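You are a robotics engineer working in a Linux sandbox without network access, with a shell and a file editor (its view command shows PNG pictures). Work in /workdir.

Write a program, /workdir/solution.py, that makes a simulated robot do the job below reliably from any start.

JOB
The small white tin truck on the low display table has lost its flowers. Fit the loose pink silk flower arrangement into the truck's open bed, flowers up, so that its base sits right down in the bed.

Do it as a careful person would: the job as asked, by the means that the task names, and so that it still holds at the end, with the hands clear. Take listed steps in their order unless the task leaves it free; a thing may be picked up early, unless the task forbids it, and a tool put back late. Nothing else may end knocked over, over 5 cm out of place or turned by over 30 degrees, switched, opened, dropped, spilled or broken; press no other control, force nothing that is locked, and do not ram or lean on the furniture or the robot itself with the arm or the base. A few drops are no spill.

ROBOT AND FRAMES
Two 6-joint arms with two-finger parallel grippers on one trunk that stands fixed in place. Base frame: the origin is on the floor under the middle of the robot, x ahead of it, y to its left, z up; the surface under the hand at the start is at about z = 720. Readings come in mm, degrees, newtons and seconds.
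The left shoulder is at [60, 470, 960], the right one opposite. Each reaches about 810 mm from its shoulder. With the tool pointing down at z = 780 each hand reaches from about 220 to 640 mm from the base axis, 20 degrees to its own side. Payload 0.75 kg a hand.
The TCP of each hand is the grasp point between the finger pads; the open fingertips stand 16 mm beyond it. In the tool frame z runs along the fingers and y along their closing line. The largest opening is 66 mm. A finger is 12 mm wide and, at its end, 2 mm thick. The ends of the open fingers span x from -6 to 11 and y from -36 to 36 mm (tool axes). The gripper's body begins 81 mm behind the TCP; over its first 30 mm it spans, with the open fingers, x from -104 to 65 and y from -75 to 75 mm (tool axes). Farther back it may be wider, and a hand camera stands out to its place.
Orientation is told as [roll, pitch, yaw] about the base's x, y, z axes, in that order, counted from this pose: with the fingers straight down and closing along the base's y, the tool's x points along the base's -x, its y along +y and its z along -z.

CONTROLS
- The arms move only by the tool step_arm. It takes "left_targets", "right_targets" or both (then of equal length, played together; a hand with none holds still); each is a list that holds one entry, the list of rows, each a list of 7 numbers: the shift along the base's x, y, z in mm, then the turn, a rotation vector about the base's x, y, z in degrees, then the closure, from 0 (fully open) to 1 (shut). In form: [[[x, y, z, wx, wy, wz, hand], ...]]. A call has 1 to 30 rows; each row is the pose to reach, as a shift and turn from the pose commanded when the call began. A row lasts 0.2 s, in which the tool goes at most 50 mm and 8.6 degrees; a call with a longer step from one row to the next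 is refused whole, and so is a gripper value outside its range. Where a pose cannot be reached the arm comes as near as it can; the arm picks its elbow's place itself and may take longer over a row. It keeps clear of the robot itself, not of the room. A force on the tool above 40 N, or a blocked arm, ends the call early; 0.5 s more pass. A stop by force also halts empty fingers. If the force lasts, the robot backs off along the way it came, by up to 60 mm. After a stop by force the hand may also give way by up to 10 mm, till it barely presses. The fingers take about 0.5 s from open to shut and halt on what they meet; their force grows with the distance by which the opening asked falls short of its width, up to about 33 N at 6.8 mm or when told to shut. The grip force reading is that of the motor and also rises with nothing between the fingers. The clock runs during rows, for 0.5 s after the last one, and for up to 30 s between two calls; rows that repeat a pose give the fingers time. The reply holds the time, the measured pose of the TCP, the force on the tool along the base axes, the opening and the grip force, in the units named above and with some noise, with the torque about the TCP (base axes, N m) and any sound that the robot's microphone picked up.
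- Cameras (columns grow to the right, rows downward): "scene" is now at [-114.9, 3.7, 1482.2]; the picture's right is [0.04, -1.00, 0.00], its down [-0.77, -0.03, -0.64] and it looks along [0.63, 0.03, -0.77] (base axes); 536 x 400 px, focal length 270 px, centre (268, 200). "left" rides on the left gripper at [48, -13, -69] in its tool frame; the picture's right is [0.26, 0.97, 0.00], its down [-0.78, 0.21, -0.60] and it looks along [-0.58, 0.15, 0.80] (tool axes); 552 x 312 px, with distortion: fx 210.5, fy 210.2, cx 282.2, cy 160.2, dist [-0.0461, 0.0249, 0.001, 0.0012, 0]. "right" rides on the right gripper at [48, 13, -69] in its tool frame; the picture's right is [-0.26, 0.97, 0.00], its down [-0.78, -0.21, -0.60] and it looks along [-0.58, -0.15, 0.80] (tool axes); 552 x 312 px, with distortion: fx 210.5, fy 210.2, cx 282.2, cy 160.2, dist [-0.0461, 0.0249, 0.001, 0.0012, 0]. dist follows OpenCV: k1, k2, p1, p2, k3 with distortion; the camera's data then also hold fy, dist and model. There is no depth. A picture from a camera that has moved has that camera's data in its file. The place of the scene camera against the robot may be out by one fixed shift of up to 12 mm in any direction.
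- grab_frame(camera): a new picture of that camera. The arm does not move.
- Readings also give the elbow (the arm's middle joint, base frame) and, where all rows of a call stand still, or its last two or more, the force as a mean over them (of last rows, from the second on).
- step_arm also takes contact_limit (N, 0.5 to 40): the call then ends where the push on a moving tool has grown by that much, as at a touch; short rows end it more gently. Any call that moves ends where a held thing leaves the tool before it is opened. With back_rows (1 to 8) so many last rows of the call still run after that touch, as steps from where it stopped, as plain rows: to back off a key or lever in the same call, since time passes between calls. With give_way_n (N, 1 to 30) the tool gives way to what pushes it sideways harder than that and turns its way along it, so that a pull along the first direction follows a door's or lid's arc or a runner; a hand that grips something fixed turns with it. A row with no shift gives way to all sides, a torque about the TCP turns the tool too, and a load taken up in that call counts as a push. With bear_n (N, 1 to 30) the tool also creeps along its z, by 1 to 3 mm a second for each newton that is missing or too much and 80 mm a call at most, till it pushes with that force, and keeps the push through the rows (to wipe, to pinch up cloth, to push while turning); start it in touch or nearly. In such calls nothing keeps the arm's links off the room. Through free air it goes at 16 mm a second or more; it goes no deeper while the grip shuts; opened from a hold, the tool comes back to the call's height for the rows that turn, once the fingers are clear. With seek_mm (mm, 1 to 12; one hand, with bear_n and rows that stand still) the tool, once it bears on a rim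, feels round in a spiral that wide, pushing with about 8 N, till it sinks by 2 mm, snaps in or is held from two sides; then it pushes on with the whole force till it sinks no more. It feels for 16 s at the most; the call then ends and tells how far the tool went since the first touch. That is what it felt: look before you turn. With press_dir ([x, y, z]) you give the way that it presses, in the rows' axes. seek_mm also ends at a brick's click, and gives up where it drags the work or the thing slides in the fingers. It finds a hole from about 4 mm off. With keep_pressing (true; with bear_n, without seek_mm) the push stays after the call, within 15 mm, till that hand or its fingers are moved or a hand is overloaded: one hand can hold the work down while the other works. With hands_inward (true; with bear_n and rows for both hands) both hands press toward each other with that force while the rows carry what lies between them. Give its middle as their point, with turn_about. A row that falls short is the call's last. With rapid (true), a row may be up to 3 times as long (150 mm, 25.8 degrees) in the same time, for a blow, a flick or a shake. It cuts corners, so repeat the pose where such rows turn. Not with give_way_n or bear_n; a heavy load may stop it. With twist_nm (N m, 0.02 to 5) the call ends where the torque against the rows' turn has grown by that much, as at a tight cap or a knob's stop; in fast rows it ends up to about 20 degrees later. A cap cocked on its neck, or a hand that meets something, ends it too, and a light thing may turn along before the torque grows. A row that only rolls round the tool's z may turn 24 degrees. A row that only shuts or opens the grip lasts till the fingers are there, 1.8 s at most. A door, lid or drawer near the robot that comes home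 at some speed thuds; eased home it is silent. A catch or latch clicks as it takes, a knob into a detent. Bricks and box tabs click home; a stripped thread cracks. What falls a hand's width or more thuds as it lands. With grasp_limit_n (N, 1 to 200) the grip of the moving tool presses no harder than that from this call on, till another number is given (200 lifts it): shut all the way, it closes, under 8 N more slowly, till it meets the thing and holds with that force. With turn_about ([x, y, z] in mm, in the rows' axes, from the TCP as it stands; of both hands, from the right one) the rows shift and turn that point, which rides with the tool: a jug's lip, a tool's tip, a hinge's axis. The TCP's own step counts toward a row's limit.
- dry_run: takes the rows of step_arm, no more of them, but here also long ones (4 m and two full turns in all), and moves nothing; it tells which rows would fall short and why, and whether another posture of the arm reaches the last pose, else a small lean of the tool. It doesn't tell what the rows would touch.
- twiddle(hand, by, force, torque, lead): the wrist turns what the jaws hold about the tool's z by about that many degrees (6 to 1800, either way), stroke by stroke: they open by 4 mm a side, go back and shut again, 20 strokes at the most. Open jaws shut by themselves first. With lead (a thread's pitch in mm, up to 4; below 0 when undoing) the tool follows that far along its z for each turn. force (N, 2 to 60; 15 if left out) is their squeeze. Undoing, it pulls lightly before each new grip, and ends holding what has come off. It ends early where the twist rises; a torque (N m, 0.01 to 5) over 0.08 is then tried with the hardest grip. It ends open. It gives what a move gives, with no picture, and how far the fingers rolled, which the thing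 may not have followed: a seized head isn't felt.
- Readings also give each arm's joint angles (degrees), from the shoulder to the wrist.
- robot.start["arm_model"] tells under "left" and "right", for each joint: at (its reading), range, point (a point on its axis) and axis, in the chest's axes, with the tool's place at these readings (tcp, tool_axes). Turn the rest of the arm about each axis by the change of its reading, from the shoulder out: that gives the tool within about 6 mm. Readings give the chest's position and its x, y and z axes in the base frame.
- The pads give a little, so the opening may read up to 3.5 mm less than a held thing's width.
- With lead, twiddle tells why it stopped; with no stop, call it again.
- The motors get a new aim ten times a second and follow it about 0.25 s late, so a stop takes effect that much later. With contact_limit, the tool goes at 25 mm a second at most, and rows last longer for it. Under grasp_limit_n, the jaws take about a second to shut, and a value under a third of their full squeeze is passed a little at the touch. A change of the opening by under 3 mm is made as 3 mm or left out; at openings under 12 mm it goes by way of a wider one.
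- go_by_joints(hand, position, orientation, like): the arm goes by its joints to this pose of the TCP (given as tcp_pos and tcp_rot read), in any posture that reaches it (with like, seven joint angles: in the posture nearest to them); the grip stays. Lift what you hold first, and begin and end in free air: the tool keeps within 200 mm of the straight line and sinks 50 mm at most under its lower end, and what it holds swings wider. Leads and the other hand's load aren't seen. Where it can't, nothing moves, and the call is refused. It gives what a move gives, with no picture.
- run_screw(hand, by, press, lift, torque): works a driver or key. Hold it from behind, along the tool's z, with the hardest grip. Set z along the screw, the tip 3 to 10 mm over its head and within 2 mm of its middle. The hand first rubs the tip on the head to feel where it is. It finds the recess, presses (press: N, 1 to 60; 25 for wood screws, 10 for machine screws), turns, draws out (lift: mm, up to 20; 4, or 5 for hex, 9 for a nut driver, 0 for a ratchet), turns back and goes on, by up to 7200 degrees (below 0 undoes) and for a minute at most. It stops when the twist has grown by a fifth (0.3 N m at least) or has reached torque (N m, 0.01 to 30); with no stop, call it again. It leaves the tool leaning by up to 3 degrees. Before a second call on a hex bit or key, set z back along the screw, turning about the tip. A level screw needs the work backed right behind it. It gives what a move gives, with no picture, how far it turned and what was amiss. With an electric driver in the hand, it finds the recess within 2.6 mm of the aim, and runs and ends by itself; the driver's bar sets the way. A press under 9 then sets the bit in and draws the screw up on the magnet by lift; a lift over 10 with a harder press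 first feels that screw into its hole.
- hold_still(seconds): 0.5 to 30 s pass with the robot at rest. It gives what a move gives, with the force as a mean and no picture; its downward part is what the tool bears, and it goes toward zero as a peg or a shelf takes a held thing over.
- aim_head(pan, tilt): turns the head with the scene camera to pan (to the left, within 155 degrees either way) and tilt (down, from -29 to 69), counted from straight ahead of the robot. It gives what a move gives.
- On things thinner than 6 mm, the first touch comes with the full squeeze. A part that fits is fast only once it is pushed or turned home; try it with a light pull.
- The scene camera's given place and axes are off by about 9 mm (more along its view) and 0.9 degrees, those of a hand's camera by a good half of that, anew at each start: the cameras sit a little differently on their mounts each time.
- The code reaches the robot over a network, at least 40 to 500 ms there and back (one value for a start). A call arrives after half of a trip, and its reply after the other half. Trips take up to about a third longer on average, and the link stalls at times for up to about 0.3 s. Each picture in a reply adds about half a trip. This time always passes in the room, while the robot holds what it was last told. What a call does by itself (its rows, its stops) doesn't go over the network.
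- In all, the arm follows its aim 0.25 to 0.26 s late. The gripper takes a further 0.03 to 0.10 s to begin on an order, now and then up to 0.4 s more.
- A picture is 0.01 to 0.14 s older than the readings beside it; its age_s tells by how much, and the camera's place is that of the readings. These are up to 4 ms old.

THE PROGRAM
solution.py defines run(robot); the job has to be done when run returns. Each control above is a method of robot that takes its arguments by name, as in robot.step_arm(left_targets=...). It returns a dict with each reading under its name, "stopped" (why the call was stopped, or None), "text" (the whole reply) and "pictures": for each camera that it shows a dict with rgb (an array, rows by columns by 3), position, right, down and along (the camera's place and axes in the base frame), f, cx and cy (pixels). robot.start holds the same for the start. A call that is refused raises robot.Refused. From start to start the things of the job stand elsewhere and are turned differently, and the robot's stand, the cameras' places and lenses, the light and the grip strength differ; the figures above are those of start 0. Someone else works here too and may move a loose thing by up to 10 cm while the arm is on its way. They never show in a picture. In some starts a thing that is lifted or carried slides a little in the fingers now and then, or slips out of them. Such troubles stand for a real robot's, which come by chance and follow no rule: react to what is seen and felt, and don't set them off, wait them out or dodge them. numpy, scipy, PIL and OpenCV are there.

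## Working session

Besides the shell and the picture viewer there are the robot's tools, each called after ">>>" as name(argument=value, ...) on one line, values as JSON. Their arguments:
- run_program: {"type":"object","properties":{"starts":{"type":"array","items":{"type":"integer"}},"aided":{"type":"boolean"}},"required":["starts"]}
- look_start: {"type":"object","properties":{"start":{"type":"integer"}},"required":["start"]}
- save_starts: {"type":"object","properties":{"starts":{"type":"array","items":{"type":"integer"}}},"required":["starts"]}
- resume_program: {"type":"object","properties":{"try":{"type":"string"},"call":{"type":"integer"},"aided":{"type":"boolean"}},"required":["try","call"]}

Start 0 reads:
time_s: 0.0
left_tcp_pos: [282.1, 67.5, 1066.3]
left_tcp_rot: [0.7, 0.4, 0.0]
left_ft_force: [-0.7, -0.2, -0.2]
left_moment: [-0.01, 0.03, -0.01]
left_finger_gap: 65.9
left_grip_force: 0.0
left_joint angles: [61.1, 21.8, 0.0, 58.8, 0.1, 100.3, 61.0]
left_elbow: [140.8, 324.0, 1216.9]
right_tcp_pos: [363.6, -205.6, 1055.1]
right_tcp_rot: [-0.3, 0.5, 0.0]
right_ft_force: [-0.2, 0.5, -0.1]
right_moment: [0.02, -0.02, 0.0]
right_finger_gap: 65.9
right_grip_force: 0.1
right_joint angles: [41.0, 8.8, 0.0, 79.8, 0.1, 92.0, 40.9]
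right_elbow: [138.9, -401.1, 1247.1]
chest position: [-0.0, -0.1, 960.0]
chest axes: [[1.0, 0.0, 0.0], [0.0, 1.0, 0.0], [0.0, 0.0, 1.0]]
head pan, tilt: [2.3, 50.6]
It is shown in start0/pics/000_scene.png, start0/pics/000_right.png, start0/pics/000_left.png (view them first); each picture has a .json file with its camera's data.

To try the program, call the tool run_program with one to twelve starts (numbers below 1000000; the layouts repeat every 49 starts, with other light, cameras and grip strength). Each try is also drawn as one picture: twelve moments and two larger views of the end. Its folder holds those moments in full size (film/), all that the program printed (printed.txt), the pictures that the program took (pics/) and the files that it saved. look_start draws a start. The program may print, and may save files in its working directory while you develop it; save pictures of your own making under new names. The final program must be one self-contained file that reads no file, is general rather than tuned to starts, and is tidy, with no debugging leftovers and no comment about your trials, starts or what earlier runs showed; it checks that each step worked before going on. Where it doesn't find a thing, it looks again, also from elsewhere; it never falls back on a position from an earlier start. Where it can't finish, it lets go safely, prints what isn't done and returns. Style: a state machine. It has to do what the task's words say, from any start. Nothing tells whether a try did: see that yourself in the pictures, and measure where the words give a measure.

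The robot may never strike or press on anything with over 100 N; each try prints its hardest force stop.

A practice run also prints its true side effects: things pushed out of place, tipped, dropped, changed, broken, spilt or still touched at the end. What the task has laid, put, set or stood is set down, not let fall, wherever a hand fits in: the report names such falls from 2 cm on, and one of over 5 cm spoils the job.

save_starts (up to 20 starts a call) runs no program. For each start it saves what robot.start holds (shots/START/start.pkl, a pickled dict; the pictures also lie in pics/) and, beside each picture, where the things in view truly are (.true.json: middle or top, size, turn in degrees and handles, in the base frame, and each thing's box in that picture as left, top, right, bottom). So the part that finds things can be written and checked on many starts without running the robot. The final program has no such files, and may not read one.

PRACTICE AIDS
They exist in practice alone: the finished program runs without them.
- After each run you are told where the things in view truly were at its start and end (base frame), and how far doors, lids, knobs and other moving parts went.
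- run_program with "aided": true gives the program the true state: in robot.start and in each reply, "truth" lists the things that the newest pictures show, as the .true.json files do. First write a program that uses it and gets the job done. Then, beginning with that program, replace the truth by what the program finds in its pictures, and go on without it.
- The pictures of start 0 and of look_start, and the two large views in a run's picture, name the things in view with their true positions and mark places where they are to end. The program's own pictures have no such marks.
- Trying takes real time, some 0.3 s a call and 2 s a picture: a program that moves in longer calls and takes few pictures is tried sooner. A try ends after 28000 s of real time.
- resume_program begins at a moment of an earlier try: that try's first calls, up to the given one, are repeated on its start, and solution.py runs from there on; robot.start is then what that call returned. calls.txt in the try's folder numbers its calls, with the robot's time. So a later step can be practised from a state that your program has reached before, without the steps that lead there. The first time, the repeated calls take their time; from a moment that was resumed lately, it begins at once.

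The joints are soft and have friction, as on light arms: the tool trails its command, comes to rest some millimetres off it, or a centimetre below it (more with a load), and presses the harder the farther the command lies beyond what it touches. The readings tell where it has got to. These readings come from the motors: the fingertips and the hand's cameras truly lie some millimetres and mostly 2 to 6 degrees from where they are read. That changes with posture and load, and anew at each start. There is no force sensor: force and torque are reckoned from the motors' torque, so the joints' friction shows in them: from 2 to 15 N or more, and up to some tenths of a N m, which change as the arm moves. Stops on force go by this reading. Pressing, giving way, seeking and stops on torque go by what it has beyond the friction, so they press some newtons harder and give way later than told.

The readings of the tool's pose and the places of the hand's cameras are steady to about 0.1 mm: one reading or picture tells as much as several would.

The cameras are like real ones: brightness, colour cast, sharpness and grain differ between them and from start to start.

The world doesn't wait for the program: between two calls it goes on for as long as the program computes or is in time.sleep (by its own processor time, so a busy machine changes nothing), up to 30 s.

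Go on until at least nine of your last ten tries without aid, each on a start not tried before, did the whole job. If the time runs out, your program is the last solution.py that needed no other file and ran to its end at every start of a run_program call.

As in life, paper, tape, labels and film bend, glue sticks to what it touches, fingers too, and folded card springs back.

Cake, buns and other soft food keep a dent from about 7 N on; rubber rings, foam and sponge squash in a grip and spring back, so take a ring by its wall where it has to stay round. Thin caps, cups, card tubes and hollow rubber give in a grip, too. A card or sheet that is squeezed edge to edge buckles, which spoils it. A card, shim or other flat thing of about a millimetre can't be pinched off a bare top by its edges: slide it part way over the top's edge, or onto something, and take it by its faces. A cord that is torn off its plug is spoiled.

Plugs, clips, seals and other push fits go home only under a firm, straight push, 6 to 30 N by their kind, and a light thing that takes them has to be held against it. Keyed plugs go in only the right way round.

```bash
cd /workdir; ls -laR . | head -50; cat start0/pics/*.json; python3 -c "import cv2, scipy, numpy; print(cv2.__version__, scipy.__version__, numpy.__version__)"; nproc; free -g
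```

```text
.:
total 16
drwxr-xr-x  4 agent agent 4096 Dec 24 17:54 .
drwxr-xr-x 22 root  root  4096 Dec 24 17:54 ..
drwxr-xr-x  2 agent agent 4096 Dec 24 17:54 pics
drwxr-xr-x  3 agent agent 4096 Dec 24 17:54 start0

./pics:
total 8
drwxr-xr-x 2 agent agent 4096 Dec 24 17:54 .
drwxr-xr-x 4 agent agent 4096 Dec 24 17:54 ..

./start0:
total 12
drwxr-xr-x 3 agent agent 4096 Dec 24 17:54 .
drwxr-xr-x 4 agent agent 4096 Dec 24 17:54 ..
drwxr-xr-x 2 agent agent 4096 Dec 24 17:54 pics

./start0/pics:
total 796
drwxr-xr-x 2 agent agent   4096 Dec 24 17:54 .
drwxr-xr-x 3 agent agent   4096 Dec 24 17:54 ..
-rw-r--r-- 1 agent agent    269 Jan  1  1970 000_left.json
-rw-r--r-- 1 agent agent 227262 Jan  1  1970 000_left.png
-rw-r--r-- 1 agent agent    275 Jan  1  1970 000_right.json
-rw-r--r-- 1 agent agent 227128 Jan  1  1970 000_right.png
-rw-r--r-- 1 agent agent    195 Jan  1  1970 000_scene.json
-rw-r--r-- 1 agent agent 335334 Jan  1  1970 000_scene.png
{"position": [234.9, 54.0, 1134.6], "right": [-0.2561, 0.9666, 0.0129], "down": [0.78, 0.1988, 0.5933], "along": [0.5709, 0.162, -0.8048], "f": 210.5, "cx": 282.2, "cy": 160.2, "fy": 210.2, "dist": [-0.0461, 0.0249, 0.001, 0.0012, 0], "model": "radial", "age_s": 0.051}{"position": [315.6, -192.3, 1126.2], "right": [0.2554, 0.9668, -0.0062], "down": [0.7806, -0.2024, 0.5914], "along": [0.5705, -0.156, -0.8064], "f": 210.5, "cx": 282.2, "cy": 160.2, "fy": 210.2, "dist": [-0.0461, 0.0249, 0.001, 0.0012, 0], "model": "radial", "age_s": 0.047}{"position": [-114.9, 3.7, 1482.2], "right": [0.0398, -0.9992, 0.0], "down": [-0.7716, -0.0307, -0.6354], "along": [0.6349, 0.0253, -0.7722], "f": 270.0, "cx": 268.0, "cy": 200.0, "age_s": 0.017}4.12.0 1.16.1 2.3.5
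2
               total        used        free      shared  buff/cache   available
Mem:               3           0           3           0           0           3
Swap:              0           0           0
```

View /workdir/start0/pics/000_scene.png

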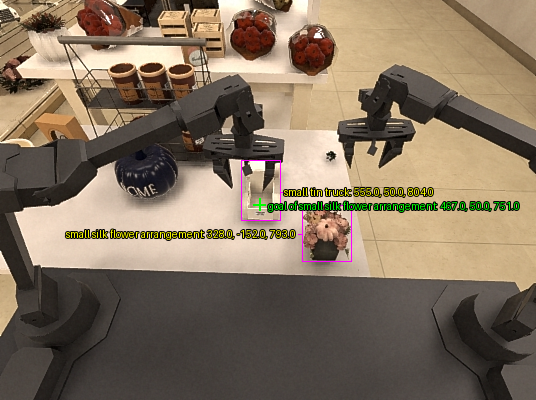

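View /workdir/start0/pics/000_right.png

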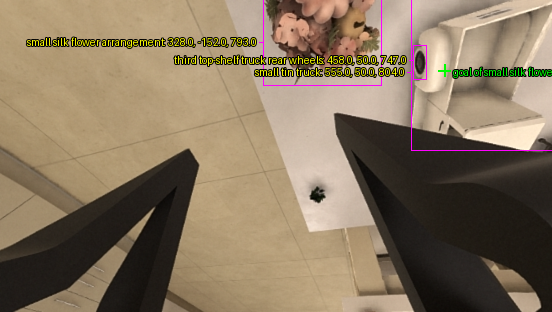

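View /workdir/start0/pics/000_left.png

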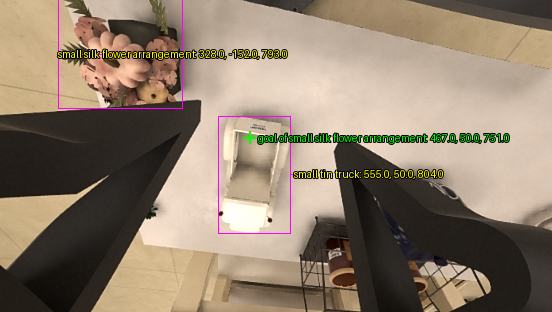

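>>> save_starts(starts=[0,1,2,3,4,5,6,7,8,9,10,11,12,13,14,15,16,17,18,19])

```text
shots/0: start.pkl, pics/000_scene.true.json, pics/000_right.true.json, pics/000_left.true.json
shots/1: start.pkl, pics/000_scene.true.json, pics/000_right.true.json, pics/000_left.true.json
shots/2: start.pkl, pics/000_scene.true.json, pics/000_right.true.json, pics/000_left.true.json
shots/3: start.pkl, pics/000_scene.true.json, pics/000_right.true.json, pics/000_left.true.json
shots/4: start.pkl, pics/000_scene.true.json, pics/000_right.true.json, pics/000_left.true.json
shots/5: start.pkl, pics/000_scene.true.json, pics/000_right.true.json, pics/000_left.true.json
shots/6: start.pkl, pics/000_scene.true.json, pics/000_right.true.json, pics/000_left.true.json
shots/7: start.pkl, pics/000_scene.true.json, pics/000_right.true.json, pics/000_left.true.json
shots/8: start.pkl, pics/000_scene.true.json, pics/000_right.true.json, pics/000_left.true.json
shots/9: start.pkl, pics/000_scene.true.json, pics/000_right.true.json, pics/000_left.true.json
shots/10: start.pkl, pics/000_scene.true.json, pics/000_right.true.json, pics/000_left.true.json
shots/11: start.pkl, pics/000_scene.true.json, pics/000_right.true.json, pics/000_left.true.json
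shots/12: start.pkl, pics/000_scene.true.json, pics/000_right.true.json, pics/000_left.true.json
shots/13: start.pkl, pics/000_scene.true.json, pics/000_right.true.json, pics/000_left.true.json
shots/14: start.pkl, pics/000_scene.true.json, pics/000_right.true.json, pics/000_left.true.json
shots/15: start.pkl, pics/000_scene.true.json, pics/000_right.true.json, pics/000_left.true.json
shots/16: start.pkl, pics/000_scene.true.json, pics/000_right.true.json, pics/000_left.true.json
shots/17: start.pkl, pics/000_scene.true.json, pics/000_right.true.json, pics/000_left.true.json
shots/18: start.pkl, pics/000_scene.true.json, pics/000_right.true.json, pics/000_left.true.json
shots/19: start.pkl, pics/000_scene.true.json, pics/000_right.true.json, pics/000_left.true.json
```

>>> look_start(start=1)

```text
time_s: 0.0
left_tcp_pos: [343.0, 89.3, 1024.6]
left_tcp_rot: [0.6, 0.4, -0.1]
left_ft_force: [-0.2, -0.8, 1.4]
left_moment: [0.03, 0.01, -0.02]
left_finger_gap: 66.0
left_grip_force: 0.0
left_joint angles: [53.4, 24.2, 0.0, 62.9, 0.0, 93.6, 53.3]
left_elbow: [165.8, 328.1, 1208.9]
right_tcp_pos: [465.0, -352.8, 1006.9]
right_tcp_rot: [-0.2, 0.5, 0.1]
right_ft_force: [0.0, -0.4, 0.1]
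right_moment: [-0.02, 0.05, 0.02]
right_finger_gap: 66.0
right_grip_force: 0.0
right_joint angles: [16.2, 13.0, 0.0, 83.2, -0.1, 84.4, 16.0]
right_elbow: [180.9, -434.9, 1239.0]
chest position: [0.0, 0.2, 960.1]
chest axes: [[1.0, 0.0, 0.0], [0.0, 1.0, 0.0], [0.0, 0.0, 1.0]]
head pan, tilt: [5.0, 62.1]
pictures: runs/002_start1/pics/000_scene.png, runs/002_start1/pics/000_right.png, runs/002_start1/pics/000_left.png
```

>>> save_starts(starts=[20,21,22,23,24,25,26,27,28,29,30,31,32,33,34,35,36,37,38,39])

```text
shots/20: start.pkl, pics/000_scene.true.json, pics/000_right.true.json, pics/000_left.true.json
shots/21: start.pkl, pics/000_scene.true.json, pics/000_right.true.json, pics/000_left.true.json
shots/22: start.pkl, pics/000_scene.true.json, pics/000_right.true.json, pics/000_left.true.json
shots/23: start.pkl, pics/000_scene.true.json, pics/000_right.true.json, pics/000_left.true.json
shots/24: start.pkl, pics/000_scene.true.json, pics/000_right.true.json, pics/000_left.true.json
shots/25: start.pkl, pics/000_scene.true.json, pics/000_right.true.json, pics/000_left.true.json
shots/26: start.pkl, pics/000_scene.true.json, pics/000_right.true.json, pics/000_left.true.json
shots/27: start.pkl, pics/000_scene.true.json, pics/000_right.true.json, pics/000_left.true.json
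shots/28: start.pkl, pics/000_scene.true.json, pics/000_right.true.json, pics/000_left.true.json
shots/29: start.pkl, pics/000_scene.true.json, pics/000_right.true.json, pics/000_left.true.json
shots/30: start.pkl, pics/000_scene.true.json, pics/000_right.true.json, pics/000_left.true.json
shots/31: start.pkl, pics/000_scene.true.json, pics/000_right.true.json, pics/000_left.true.json
shots/32: start.pkl, pics/000_scene.true.json, pics/000_right.true.json, pics/000_left.true.json
shots/33: start.pkl, pics/000_scene.true.json, pics/000_right.true.json, pics/000_left.true.json
shots/34: start.pkl, pics/000_scene.true.json, pics/000_right.true.json, pics/000_left.true.json
shots/35: start.pkl, pics/000_scene.true.json, pics/000_right.true.json, pics/000_left.true.json
shots/36: start.pkl, pics/000_scene.true.json, pics/000_right.true.json, pics/000_left.true.json
shots/37: start.pkl, pics/000_scene.true.json, pics/000_right.true.json, pics/000_left.true.json
shots/38: start.pkl, pics/000_scene.true.json, pics/000_right.true.json, pics/000_left.true.json
shots/39: start.pkl, pics/000_scene.true.json, pics/000_right.true.json, pics/000_left.true.json
```

```bash
cd /workdir; ls shots/0 shots/0/pics; cat shots/0/pics/*.true.json; python3 -c "
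import pickle
d=pickle.load(open('shots/0/start.pkl','rb'))
for k,v in d.items():
    if k=='pictures':
        for c,p in v.items(): print(c,{a:(b.shape if hasattr(b,'shape') and a=='rgb' else b) for a,b in p.items()})
    else: print(k,repr(v))
"
```

```text
shots/0:
pics
start.pkl

shots/0/pics:
000_left.json
000_left.png
000_left.true.json
000_right.json
000_right.png
000_right.true.json
000_scene.json
000_scene.png
000_scene.true.json
{"time_s": 0.0, "things": [{"name": "small silk flower arrangement", "centre": [328.0, -152.0, 793.0], "size": [183.0, 140.0, 146.0], "yaw": -180.0, "tilt": 0, "foot_top_z": [720.0, 866.0], "box": [58, -3, 182, 108]}, {"name": "third top-shelf truck bed", "top": [467.0, 50.0, 751.0], "size": [113.0, 79.0], "yaw": 0.0}, {"name": "third top-shelf truck rear wheels", "centre": [458.0, 50.0, 747.0], "moves": "turns", "axis": [0.0, 1.0, 0.0], "pivot": [458.0, 50.0, 747.0], "now": 0.0, "shut_open": [0.0, 360.0]}, {"name": "small tin truck", "centre": [555.0, 50.0, 804.0], "size": [296.0, 127.0, 122.0], "yaw": 0.0, "tilt": 0, "foot_top_z": [743.0, 866.0], "box": [218, 116, 290, 233]}]}{"time_s": 0.0, "things": [{"name": "small silk flower arrangement", "centre": [328.0, -152.0, 793.0], "size": [183.0, 140.0, 146.0], "yaw": -180.0, "tilt": 0, "foot_top_z": [720.0, 866.0], "box": [263, -1, 381, 85]}, {"name": "third top-shelf truck bed", "top": [467.0, 50.0, 751.0], "size": [113.0, 79.0], "yaw": 0.0}, {"name": "third top-shelf truck rear wheels", "centre": [458.0, 50.0, 747.0], "moves": "turns", "axis": [0.0, 1.0, 0.0], "pivot": [458.0, 50.0, 747.0], "now": 0.0, "shut_open": [0.0, 360.0], "box": [413, 45, 426, 79]}, {"name": "small tin truck", "centre": [555.0, 50.0, 804.0], "size": [296.0, 127.0, 122.0], "yaw": 0.0, "tilt": 0, "foot_top_z": [743.0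, 866.0], "box": [411, -4, 563, 150]}]}{"time_s": 0.0, "things": [{"name": "small silk flower arrangement", "centre": [328.0, -152.0, 793.0], "size": [183.0, 140.0, 146.0], "yaw": -180.0, "tilt": 0, "foot_top_z": [720.0, 866.0], "box": [302, 205, 351, 261]}, {"name": "third top-shelf truck bed", "top": [467.0, 50.0, 751.0], "size": [113.0, 79.0], "yaw": 0.0}, {"name": "third top-shelf truck rear wheels", "centre": [458.0, 50.0, 747.0], "moves": "turns", "axis": [0.0, 1.0, 0.0], "pivot": [458.0, 50.0, 747.0], "now": 0.0, "shut_open": [0.0, 360.0]}, {"name": "small tin truck", "centre": [555.0, 50.0, 804.0], "size": [296.0, 127.0, 122.0], "yaw": 0.0, "tilt": 0, "foot_top_z": [743.0, 866.0], "box": [241, 160, 280, 220]}]}stopped None
text 'time_s: 0.0\nleft_tcp_pos: [282.1, 67.5, 1066.3]\nleft_tcp_rot: [0.7, 0.4, 0.0]\nleft_ft_force: [-0.7, -0.2, -0.2]\nleft_moment: [-0.01, 0.03, -0.01]\nleft_finger_gap: 65.9\nleft_grip_force: 0.0\nleft_joint angles: [61.1, 21.8, 0.0, 58.8, 0.1, 100.3, 61.0]\nleft_elbow: [140.8, 324.0, 1216.9]\nright_tcp_pos: [363.6, -205.6, 1055.1]\nright_tcp_rot: [-0.3, 0.5, 0.0]\nright_ft_force: [-0.2, 0.5, -0.1]\nright_moment: [0.02, -0.02, 0.0]\nright_finger_gap: 65.9\nright_grip_force: 0.1\nright_joint angles: [41.0, 8.8, 0.0, 79.8, 0.1, 92.0, 40.9]\nright_elbow: [138.9, -401.1, 1247.1]\nchest position: [-0.0, -0.1, 960.0]\nchest axes: [[1.0, 0.0, 0.0], [0.0, 1.0, 0.0], [0.0, 0.0, 1.0]]\nhead pan, tilt: [2.3, 50.6]'
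time_s 0.0
left_tcp_pos [282.1, 67.5, 1066.3]
left_tcp_rot [0.7, 0.4, 0.0]
left_ft_force [-0.7, -0.2, -0.2]
left_moment [-0.01, 0.03, -0.01]
left_finger_gap 65.9
left_grip_force 0.0
left_joint angles [61.1, 21.8, 0.0, 58.8, 0.1, 100.3, 61.0]
left_elbow [140.8, 324.0, 1216.9]
right_tcp_pos [363.6, -205.6, 1055.1]
right_tcp_rot [-0.3, 0.5, 0.0]
right_ft_force [-0.2, 0.5, -0.1]
right_moment [0.02, -0.02, 0.0]
right_finger_gap 65.9
right_grip_force 0.1
right_joint angles [41.0, 8.8, 0.0, 79.8, 0.1, 92.0, 40.9]
right_elbow [138.9, -401.1, 1247.1]
chest position [-0.0, -0.1, 960.0]
chest axes [[1.0, 0.0, 0.0], [0.0, 1.0, 0.0], [0.0, 0.0, 1.0]]
head pan, tilt [2.3, 50.6]
scene {'position': array([-114.9,    3.7, 1482.2]), 'right': array([ 0.0398, -0.9992,  0.    ]), 'down': array([-0.7716, -0.0307, -0.6354]), 'along': array([ 0.6349,  0.0253, -0.7722]), 'f': 270.0, 'cx': 268.0, 'cy': 200.0, 'age_s': 0.017, 'rgb': (400, 536, 3)}
right {'position': array([ 315.6, -192.3, 1126.2]), 'right': array([ 0.2554,  0.9668, -0.0062]), 'down': array([ 0.7806, -0.2024,  0.5914]), 'along': array([ 0.5705, -0.156 , -0.8064]), 'f': 210.5, 'cx': 282.2, 'cy': 160.2, 'fy': 210.2, 'dist': array([-0.0461,  0.0249,  0.001 ,  0.0012,  0.    ]), 'model': 'radial', 'age_s': 0.047, 'rgb': (312, 552, 3)}
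left {'position': array([ 234.9,   54. , 1134.6]), 'right': array([-0.2561,  0.9666,  0.0129]), 'down': array([0.78  , 0.1988, 0.5933]), 'along': array([ 0.5709,  0.162 , -0.8048]), 'f': 210.5, 'cx': 282.2, 'cy': 160.2, 'fy': 210.2, 'dist': array([-0.0461,  0.0249,  0.001 ,  0.0012,  0.    ]), 'model': 'radial', 'age_s': 0.051, 'rgb': (312, 552, 3)}
arm_model {'left': {'at': [61.07, 21.77, 0.0, 58.75, 0.12, 100.29, 61.04], 'range': [[-175.0, 175.0], [-104.0, 70.0], [0.0, 0.0], [2.0, 178.0], [-175.0, 175.0], [-105.0, 126.0], [-175.0, 175.0]], 'point': [[60.0, 470.0, -48.0], [60.0, 470.0, 0.0], [60.0, 470.0, 0.0], [140.6, 324.2, 256.5], [236.0, 151.6, 289.4], [283.7, 65.2, 305.9], [282.8, 66.4, 201.2]], 'axis': [[0.0, 0.0, -1.0], [0.8752, 0.4838, 0.0], [0.0, 0.0, 0.0], [0.8752, 0.4838, 0.0], [-0.4772, 0.8633, -0.1646], [0.8753, 0.4835, -0.002], [0.0086, -0.0114, 0.9999]], 'slides': [False, False, False, False, False, False, False], 'tcp': [282.1, 67.5, 106.2], 'tool_axes': [[-1.0, -0.0001, 0.0078], [0.0, 0.9999, 0.0114], [-0.0078, 0.0114, -0.9999]]}, 'right': {'at': [40.99, 8.78, 0.0, 79.8, 0.15, 91.99, 40.91], 'range': [[-175.0, 175.0], [-104.0, 70.0], [0.0, 0.0], [2.0, 178.0], [-175.0, 175.0], [-105.0, 126.0], [-175.0, 175.0]], 'point': [[60.0, -470.0, -48.1], [60.0, -470.0, 0.0], [60.0, -470.0, 0.0], [139.0, -401.4, 287.4], [289.9, -270.2, 292.3], [365.4, -204.6, 294.8], [364.4, -205.1, 190.1]], 'axis': [[0.0, 0.0, 1.0], [-0.656, 0.7548, 0.0], [0.0, 0.0, 0.0], [-0.656, 0.7548, 0.0], [0.7546, 0.6558, 0.0247], [-0.656, 0.7547, 0.0026], [-0.0092, -0.0046, -0.9999]], 'slides': [False, False, False, False, False, False, False], 'tcp': [363.6, -205.5, 95.1], 'tool_axes': [[-1.0, -0.0007, 0.0084], [-0.0007, 1.0, -0.0046], [-0.0084, -0.0046, -1.0]]}}
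```

>>> save_starts(starts=[40,41,42,43,44,45,46,47,48])

```text
shots/40: start.pkl, pics/000_scene.true.json, pics/000_right.true.json, pics/000_left.true.json
shots/41: start.pkl, pics/000_scene.true.json, pics/000_right.true.json, pics/000_left.true.json
shots/42: start.pkl, pics/000_scene.true.json, pics/000_right.true.json, pics/000_left.true.json
shots/43: start.pkl, pics/000_scene.true.json, pics/000_right.true.json, pics/000_left.true.json
shots/44: start.pkl, pics/000_scene.true.json, pics/000_right.true.json, pics/000_left.true.json
shots/45: start.pkl, pics/000_scene.true.json, pics/000_right.true.json, pics/000_left.true.json
shots/46: start.pkl, pics/000_scene.true.json, pics/000_right.true.json, pics/000_left.true.json
shots/47: start.pkl, pics/000_scene.true.json, pics/000_right.true.json, pics/000_left.true.json
shots/48: start.pkl, pics/000_scene.true.json, pics/000_right.true.json, pics/000_left.true.json
```

```bash
cd /workdir; cat > tab.py <<'E'
import json,pickle,glob,os
for s in range(49):
    if not os.path.exists(f'shots/{s}'): continue
    T={}
    for c in ['left','right','scene']:
        for t in json.load(open(f'shots/{s}/pics/000_{c}.true.json'))['things']: T[t['name']]=t
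    d=pickle.load(open(f'shots/{s}/start.pkl','rb'))
    f=T.get('small silk flower arrangement',{});b=T.get('third top-shelf truck bed',{});t=T.get('small tin truck',{})
    print(s,'F',f.get('centre'),f.get('yaw'),f.get('size'),'B',b.get('top'),b.get('yaw'),b.get('size'),'T',t.get('centre'),d['head pan, tilt'],[k for k in T if 'truck' not in k and 'flower arr' not in k])
E
python3 tab.py
python3 -c "
from PIL import Image
for k in range(2):
    W=Image.new('RGB',(536*4,400*3))
    for i in range(12):
        W.paste(Image.open(f'shots/{i+12*k}/pics/000_scene.png'),(536*(i%4),400*(i//4)))
    W.save(f'/tmp/m{k}.png')
"
```

```text
0 F [328.0, -152.0, 793.0] -180.0 [183.0, 140.0, 146.0] B [467.0, 50.0, 751.0] 0.0 [113.0, 79.0] T [555.0, 50.0, 804.0] [2.3, 50.6] []
1 F [336.0, -209.0, 793.0] 159.0 [183.0, 140.0, 146.0] B [417.0, 50.0, 751.0] 0.0 [113.0, 79.0] T [505.0, 50.0, 804.0] [5.0, 62.1] ['boxwood sprig']
2 F [349.0, -147.0, 793.0] 4.0 [183.0, 140.0, 146.0] B [517.0, 100.0, 751.0] 0.0 [113.0, 79.0] T [605.0, 100.0, 804.0] [-14.9, 52.9] []
3 F [292.0, -206.0, 793.0] -166.0 [183.0, 140.0, 146.0] B [467.0, 50.0, 751.0] 0.0 [113.0, 79.0] T [555.0, 50.0, 804.0] [-27.7, 53.7] ['boxwood sprig']
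4 F [412.0, -213.0, 793.0] -19.0 [183.0, 140.0, 146.0] B [467.0, 50.0, 751.0] 0.0 [113.0, 79.0] T [555.0, 50.0, 804.0] [-9.4, 53.7] ['boxwood sprig']
5 F [410.0, -95.0, 793.0] -101.0 [183.0, 140.0, 146.0] B [467.0, 100.0, 751.0] 0.0 [113.0, 79.0] T [555.0, 100.0, 804.0] [-23.0, 60.2] []
6 F [506.0, -156.0, 793.0] -66.0 [183.0, 140.0, 146.0] B [517.0, 50.0, 751.0] 0.0 [113.0, 79.0] T [605.0, 50.0, 804.0] [-19.6, 49.3] []
7 F [397.0, -243.0, 793.0] -54.0 [183.0, 140.0, 146.0] B [517.0, 0.0, 751.0] 0.0 [113.0, 79.0] T [605.0, 0.0, 804.0] [-24.5, 53.3] []
8 F [366.0, -156.0, 793.0] -91.0 [183.0, 140.0, 146.0] B [417.0, 50.0, 751.0] 0.0 [113.0, 79.0] T [505.0, 50.0, 804.0] [-20.8, 50.6] ['boxwood sprig', 'navy ceramic pumpkin', 'jar candle']
9 F [459.0, -149.0, 793.0] 21.0 [183.0, 140.0, 146.0] B [517.0, 50.0, 751.0] 0.0 [113.0, 79.0] T [605.0, 50.0, 804.0] [4.7, 56.5] ['navy ceramic pumpkin']
10 F [319.0, -204.0, 793.0] -144.0 [183.0, 140.0, 146.0] B [467.0, 0.0, 751.0] 0.0 [113.0, 79.0] T [555.0, 0.0, 804.0] [-13.2, 58.1] ['boxwood sprig']
11 F [288.0, -67.0, 793.0] -72.0 [183.0, 140.0, 146.0] B [467.0, 100.0, 751.0] 0.0 [113.0, 79.0] T [555.0, 100.0, 804.0] [15.2, 58.6] []
12 F [357.0, -138.0, 793.0] 108.0 [183.0, 140.0, 146.0] B [467.0, 100.0, 751.0] 0.0 [113.0, 79.0] T [555.0, 100.0, 804.0] [-15.3, 47.2] ['boxwood sprig']
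13 F [281.0, -195.0, 793.0] -92.0 [183.0, 140.0, 146.0] B [467.0, 50.0, 751.0] 0.0 [113.0, 79.0] T [555.0, 50.0, 804.0] [-17.7, 49.5] []
14 F [397.0, -228.0, 793.0] -158.0 [183.0, 140.0, 146.0] B [467.0, 0.0, 751.0] 0.0 [113.0, 79.0] T [555.0, 0.0, 804.0] [-5.6, 55.5] []
15 F [369.0, -171.0, 793.0] -151.0 [183.0, 140.0, 146.0] B [417.0, 50.0, 751.0] 0.0 [113.0, 79.0] T [505.0, 50.0, 804.0] [-17.2, 58.2] ['jar candle', 'navy ceramic pumpkin', 'candle lid']
16 F [315.0, -116.0, 793.0] 20.0 [183.0, 140.0, 146.0] B [467.0, 100.0, 751.0] 0.0 [113.0, 79.0] T [555.0, 100.0, 804.0] [-2.2, 50.1] []
17 F [493.0, -231.0, 793.0] 173.0 [183.0, 140.0, 146.0] B [517.0, 0.0, 751.0] 0.0 [113.0, 79.0] T [605.0, 0.0, 804.0] [2.2, 50.3] []
18 F [352.0, -155.0, 793.0] -82.0 [183.0, 140.0, 146.0] B [417.0, 50.0, 751.0] 0.0 [113.0, 79.0] T [505.0, 50.0, 804.0] [8.5, 58.2] ['boxwood sprig']
19 F [361.0, -92.0, 793.0] -128.0 [183.0, 140.0, 146.0] B [517.0, 100.0, 751.0] 0.0 [113.0, 79.0] T [605.0, 100.0, 804.0] [6.3, 64.3] []
20 F [300.0, -154.0, 793.0] 40.0 [183.0, 140.0, 146.0] B [467.0, 100.0, 751.0] 0.0 [113.0, 79.0] T [555.0, 100.0, 804.0] [-1.4, 54.2] []
21 F [474.0, -145.0, 793.0] -20.0 [183.0, 140.0, 146.0] B [467.0, 50.0, 751.0] 0.0 [113.0, 79.0] T [555.0, 50.0, 804.0] [-2.8, 59.2] []
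22 F [401.0, -128.0, 793.0] -9.0 [183.0, 140.0, 146.0] B [467.0, 50.0, 751.0] 0.0 [113.0, 79.0] T [555.0, 50.0, 804.0] [5.5, 51.5] ['navy ceramic pumpkin', 'jar candle']
23 F [354.0, -78.0, 793.0] 24.0 [183.0, 140.0, 146.0] B [467.0, 100.0, 751.0] 0.0 [113.0, 79.0] T [555.0, 100.0, 804.0] [1.9, 63.6] []
24 F [422.0, -181.0, 793.0] -66.0 [183.0, 140.0, 146.0] B [517.0, 50.0, 751.0] 0.0 [113.0, 79.0] T [605.0, 50.0, 804.0] [2.7, 57.3] ['boxwood sprig']
25 F [363.0, -194.0, 793.0] -31.0 [183.0, 140.0, 146.0] B [417.0, 50.0, 751.0] 0.0 [113.0, 79.0] T [505.0, 50.0, 804.0] [-10.6, 55.3] ['boxwood sprig']
26 F [433.0, -260.0, 793.0] 163.0 [183.0, 140.0, 146.0] B [467.0, 0.0, 751.0] 0.0 [113.0, 79.0] T [555.0, 0.0, 804.0] [-25.5, 52.6] []
27 F [329.0, -121.0, 793.0] 15.0 [183.0, 140.0, 146.0] B [467.0, 100.0, 751.0] 0.0 [113.0, 79.0] T [555.0, 100.0, 804.0] [-17.1, 52.3] []
28 F [300.0, -179.0, 793.0] -163.0 [183.0, 140.0, 146.0] B [417.0, 50.0, 751.0] 0.0 [113.0, 79.0] T [505.0, 50.0, 804.0] [-20.2, 58.6] []
29 F [337.0, -78.0, 793.0] 91.0 [183.0, 140.0, 146.0] B [467.0, 100.0, 751.0] 0.0 [113.0, 79.0] T [555.0, 100.0, 804.0] [-2.4, 45.8] ['boxwood sprig']
30 F [470.0, -151.0, 793.0] -39.0 [183.0, 140.0, 146.0] B [467.0, 50.0, 751.0] 0.0 [113.0, 79.0] T [555.0, 50.0, 804.0] [3.5, 40.7] []
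31 F [391.0, -163.0, 793.0] 112.0 [183.0, 140.0, 146.0] B [467.0, 50.0, 751.0] 0.0 [113.0, 79.0] T [555.0, 50.0, 804.0] [-14.1, 63.6] []
32 F [435.0, -92.0, 793.0] 36.0 [183.0, 140.0, 146.0] B [517.0, 100.0, 751.0] 0.0 [113.0, 79.0] T [605.0, 100.0, 804.0] [-12.6, 51.4] []
33 F [301.0, -156.0, 793.0] 154.0 [183.0, 140.0, 146.0] B [467.0, 50.0, 751.0] 0.0 [113.0, 79.0] T [555.0, 50.0, 804.0] [-13.0, 65.1] []
34 F [331.0, -235.0, 793.0] 71.0 [183.0, 140.0, 146.0] B [467.0, 0.0, 751.0] 0.0 [113.0, 79.0] T [555.0, 0.0, 804.0] [-11.0, 63.5] []
35 F [358.0, -241.0, 793.0] 45.0 [183.0, 140.0, 146.0] B [417.0, 0.0, 751.0] 0.0 [113.0, 79.0] T [505.0, 0.0, 804.0] [-3.7, 56.9] ['boxwood sprig']
36 F [420.0, -207.0, 793.0] 97.0 [183.0, 140.0, 146.0] B [467.0, 50.0, 751.0] 0.0 [113.0, 79.0] T [555.0, 50.0, 804.0] [-9.4, 44.2] []
37 F [379.0, -178.0, 793.0] 158.0 [183.0, 140.0, 146.0] B [467.0, 50.0, 751.0] 0.0 [113.0, 79.0] T [555.0, 50.0, 804.0] [-21.5, 47.9] ['boxwood sprig']
38 F [418.0, -205.0, 793.0] 26.0 [183.0, 140.0, 146.0] B [467.0, 50.0, 751.0] 0.0 [113.0, 79.0] T [555.0, 50.0, 804.0] [-10.8, 44.8] ['boxwood sprig']
39 F [450.0, -178.0, 793.0] -78.0 [183.0, 140.0, 146.0] B [467.0, 50.0, 751.0] 0.0 [113.0, 79.0] T [555.0, 50.0, 804.0] [-3.1, 58.9] ['navy ceramic pumpkin', 'jar candle', 'candle lid']
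40 F [386.0, -145.0, 793.0] 137.0 [183.0, 140.0, 146.0] B [517.0, 50.0, 751.0] 0.0 [113.0, 79.0] T [605.0, 50.0, 804.0] [-4.7, 61.3] []
41 F [372.0, -212.0, 793.0] 157.0 [183.0, 140.0, 146.0] B [467.0, 50.0, 751.0] 0.0 [113.0, 79.0] T [555.0, 50.0, 804.0] [-13.3, 48.7] []
42 F [459.0, -148.0, 793.0] -145.0 [183.0, 140.0, 146.0] B [467.0, 50.0, 751.0] 0.0 [113.0, 79.0] T [555.0, 50.0, 804.0] [-17.5, 51.8] []
43 F [501.0, -187.0, 793.0] 109.0 [183.0, 140.0, 146.0] B [517.0, 50.0, 751.0] 0.0 [113.0, 79.0] T None [-10.6, 52.6] []
44 F [313.0, -254.0, 793.0] -104.0 [183.0, 140.0, 146.0] B [467.0, 0.0, 751.0] 0.0 [113.0, 79.0] T [555.0, 0.0, 804.0] [-18.7, 56.1] []
45 F [301.0, -147.0, 793.0] -148.0 [183.0, 140.0, 146.0] B [467.0, 50.0, 751.0] 0.0 [113.0, 79.0] T [555.0, 50.0, 804.0] [-24.9, 48.0] []
46 F [448.0, -170.0, 793.0] 11.0 [183.0, 140.0, 146.0] B [517.0, 100.0, 751.0] 0.0 [113.0, 79.0] T [605.0, 100.0, 804.0] [-4.9, 39.8] []
47 F [287.0, 120.0, 793.0] 51.0 [183.0, 140.0, 146.0] B [260.0, 401.0, 751.0] 45.0 [113.0, 79.0] T [322.0, 463.0, 804.0] [37.3, 57.5] ['jar candle', 'candle lid']
48 F [488.0, -148.0, 793.0] 58.0 [183.0, 140.0, 146.0] B [517.0, 50.0, 751.0] 0.0 [113.0, 79.0] T [605.0, 50.0, 804.0] [-10.3, 51.4] ['navy ceramic pumpkin']
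```

View /tmp/m0.png

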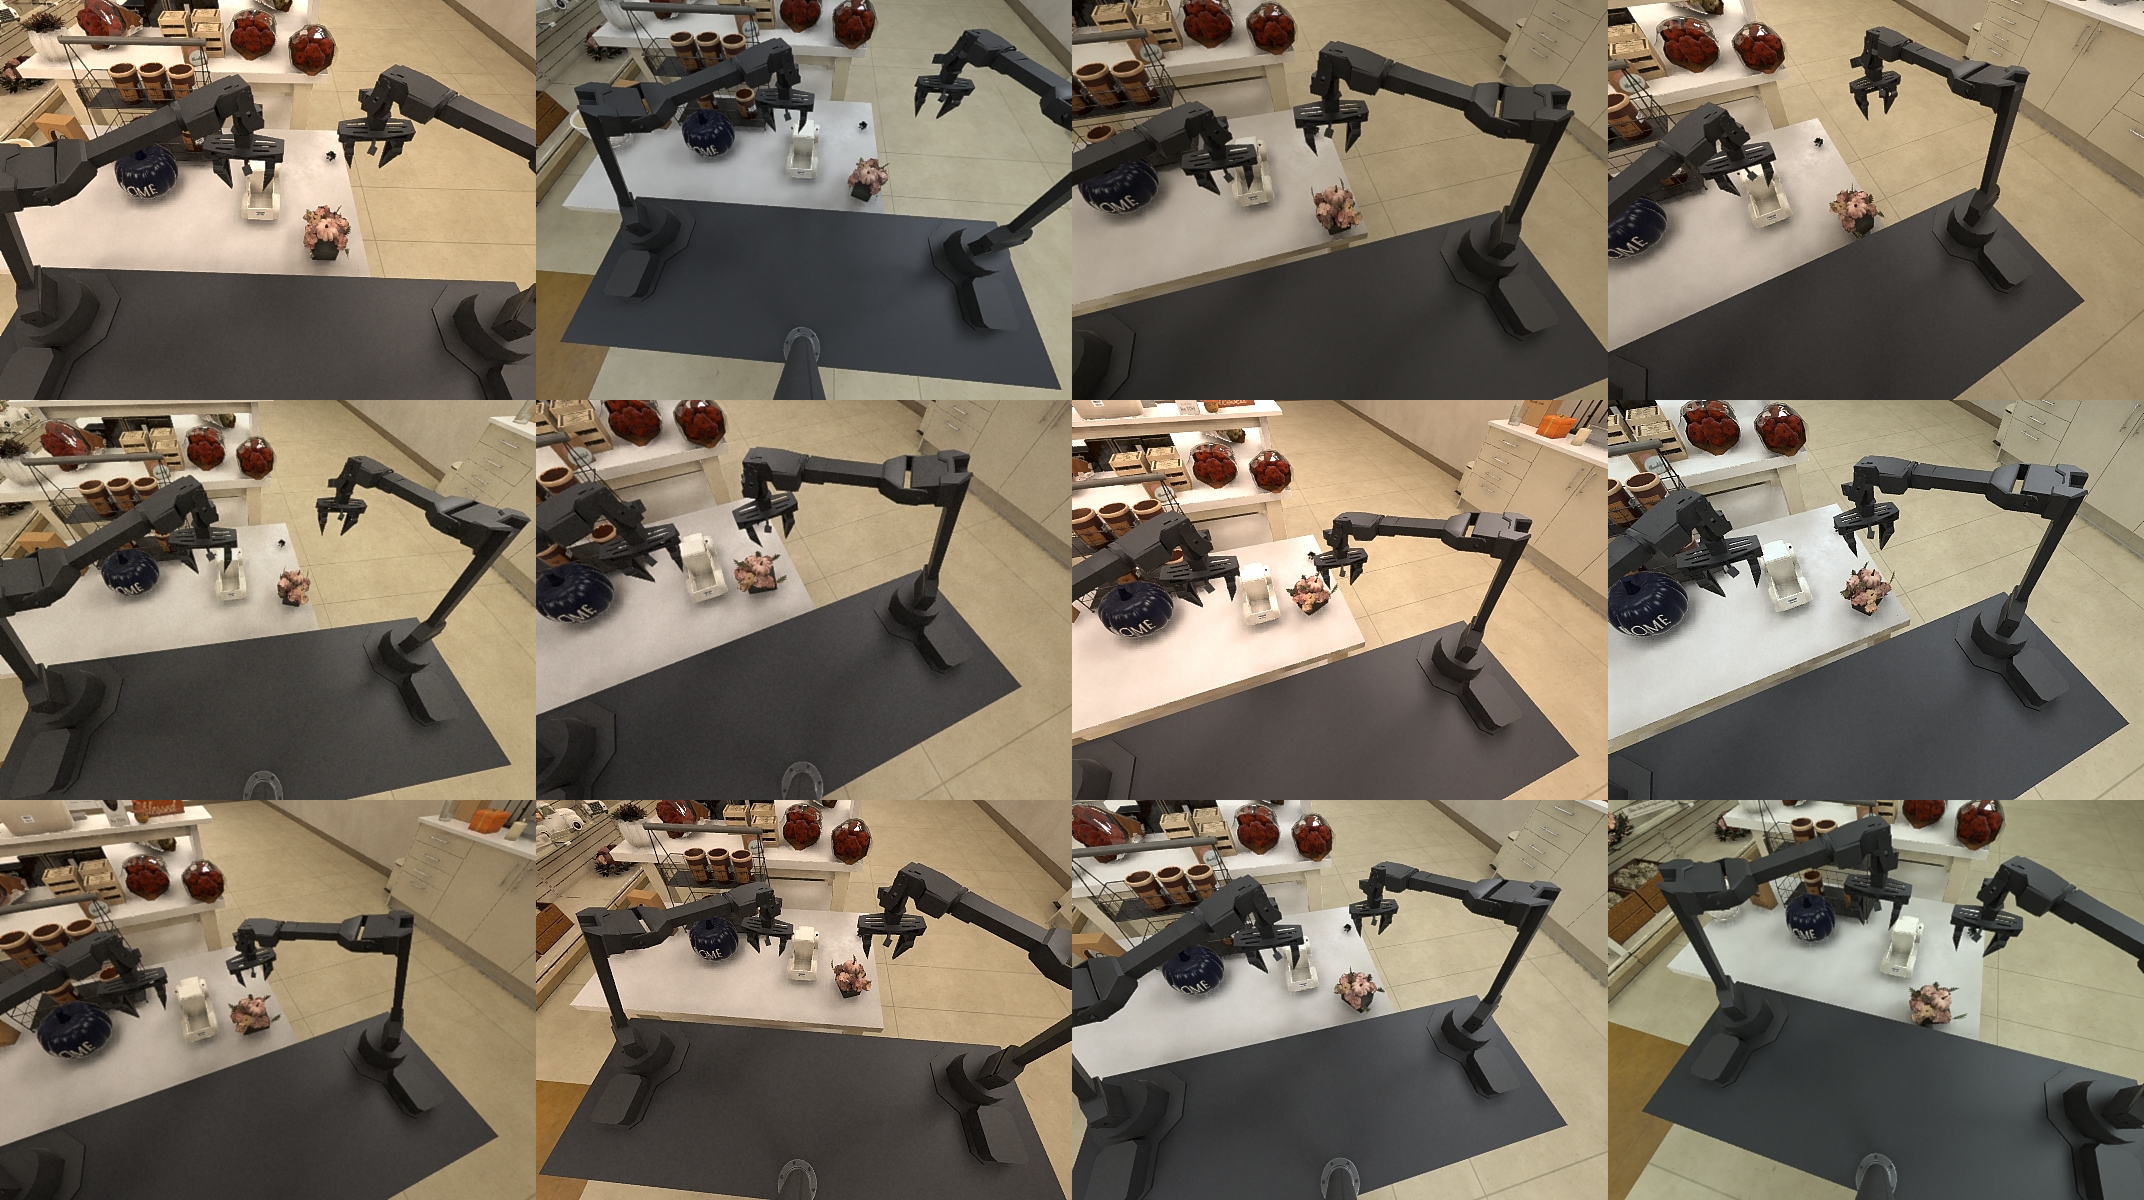

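```bash
cd /workdir; python3 -c "
from PIL import Image
W=Image.new('RGB',(552*3,400))
for i,c in enumerate(['scene','left','right']):
    W.paste(Image.open(f'shots/47/pics/000_{c}.png'),(552*i,0))
W.save('/tmp/a.png')
import json
ims=[]
for s in range(49):
    for c in ['left','right']:
        for t in json.load(open(f'shots/{s}/pics/000_{c}.true.json'))['things']:
            if 'flower arr' in t['name'] and 'box' in t:
                b=t['box']
                if b[0]>0 and b[1]>0 and b[2]<552 and b[3]<312:
                    im=Image.open(f'shots/{s}/pics/000_{c}.png').crop((b[0]-10,b[1]-10,b[2]+10,b[3]+10)).rotate(180)
                    ims.append((b[2]-b[0],im,s,c,t['yaw']))
ims.sort(key=lambda a:-a[0])
print([(a[0],a[2],a[3],a[4]) for a in ims])
W=Image.new('RGB',(400*4,400*3))
for i,a in enumerate(ims[:12]):
    im=a[1]; k=400/max(im.size)
    W.paste(im.resize((int(im.size[0]*k),int(im.size[1]*k)),Image.LANCZOS),(400*(i%4),400*(i//4)))
W.save('/tmp/b.png')
"
```

```text
[(171, 39, 'right', -78.0), (159, 19, 'right', -128.0), (148, 36, 'right', 97.0), (146, 7, 'right', -54.0), (142, 5, 'right', -101.0), (140, 46, 'right', 11.0), (131, 42, 'right', -145.0), (126, 17, 'right', 173.0), (115, 6, 'right', -66.0), (113, 21, 'left', -20.0), (110, 30, 'right', -39.0), (107, 32, 'right', 36.0), (104, 22, 'right', -9.0), (103, 48, 'right', 58.0), (98, 9, 'right', 21.0), (93, 26, 'right', 163.0), (89, 43, 'right', 109.0), (85, 21, 'right', -20.0), (28, 43, 'left', 109.0)]
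```

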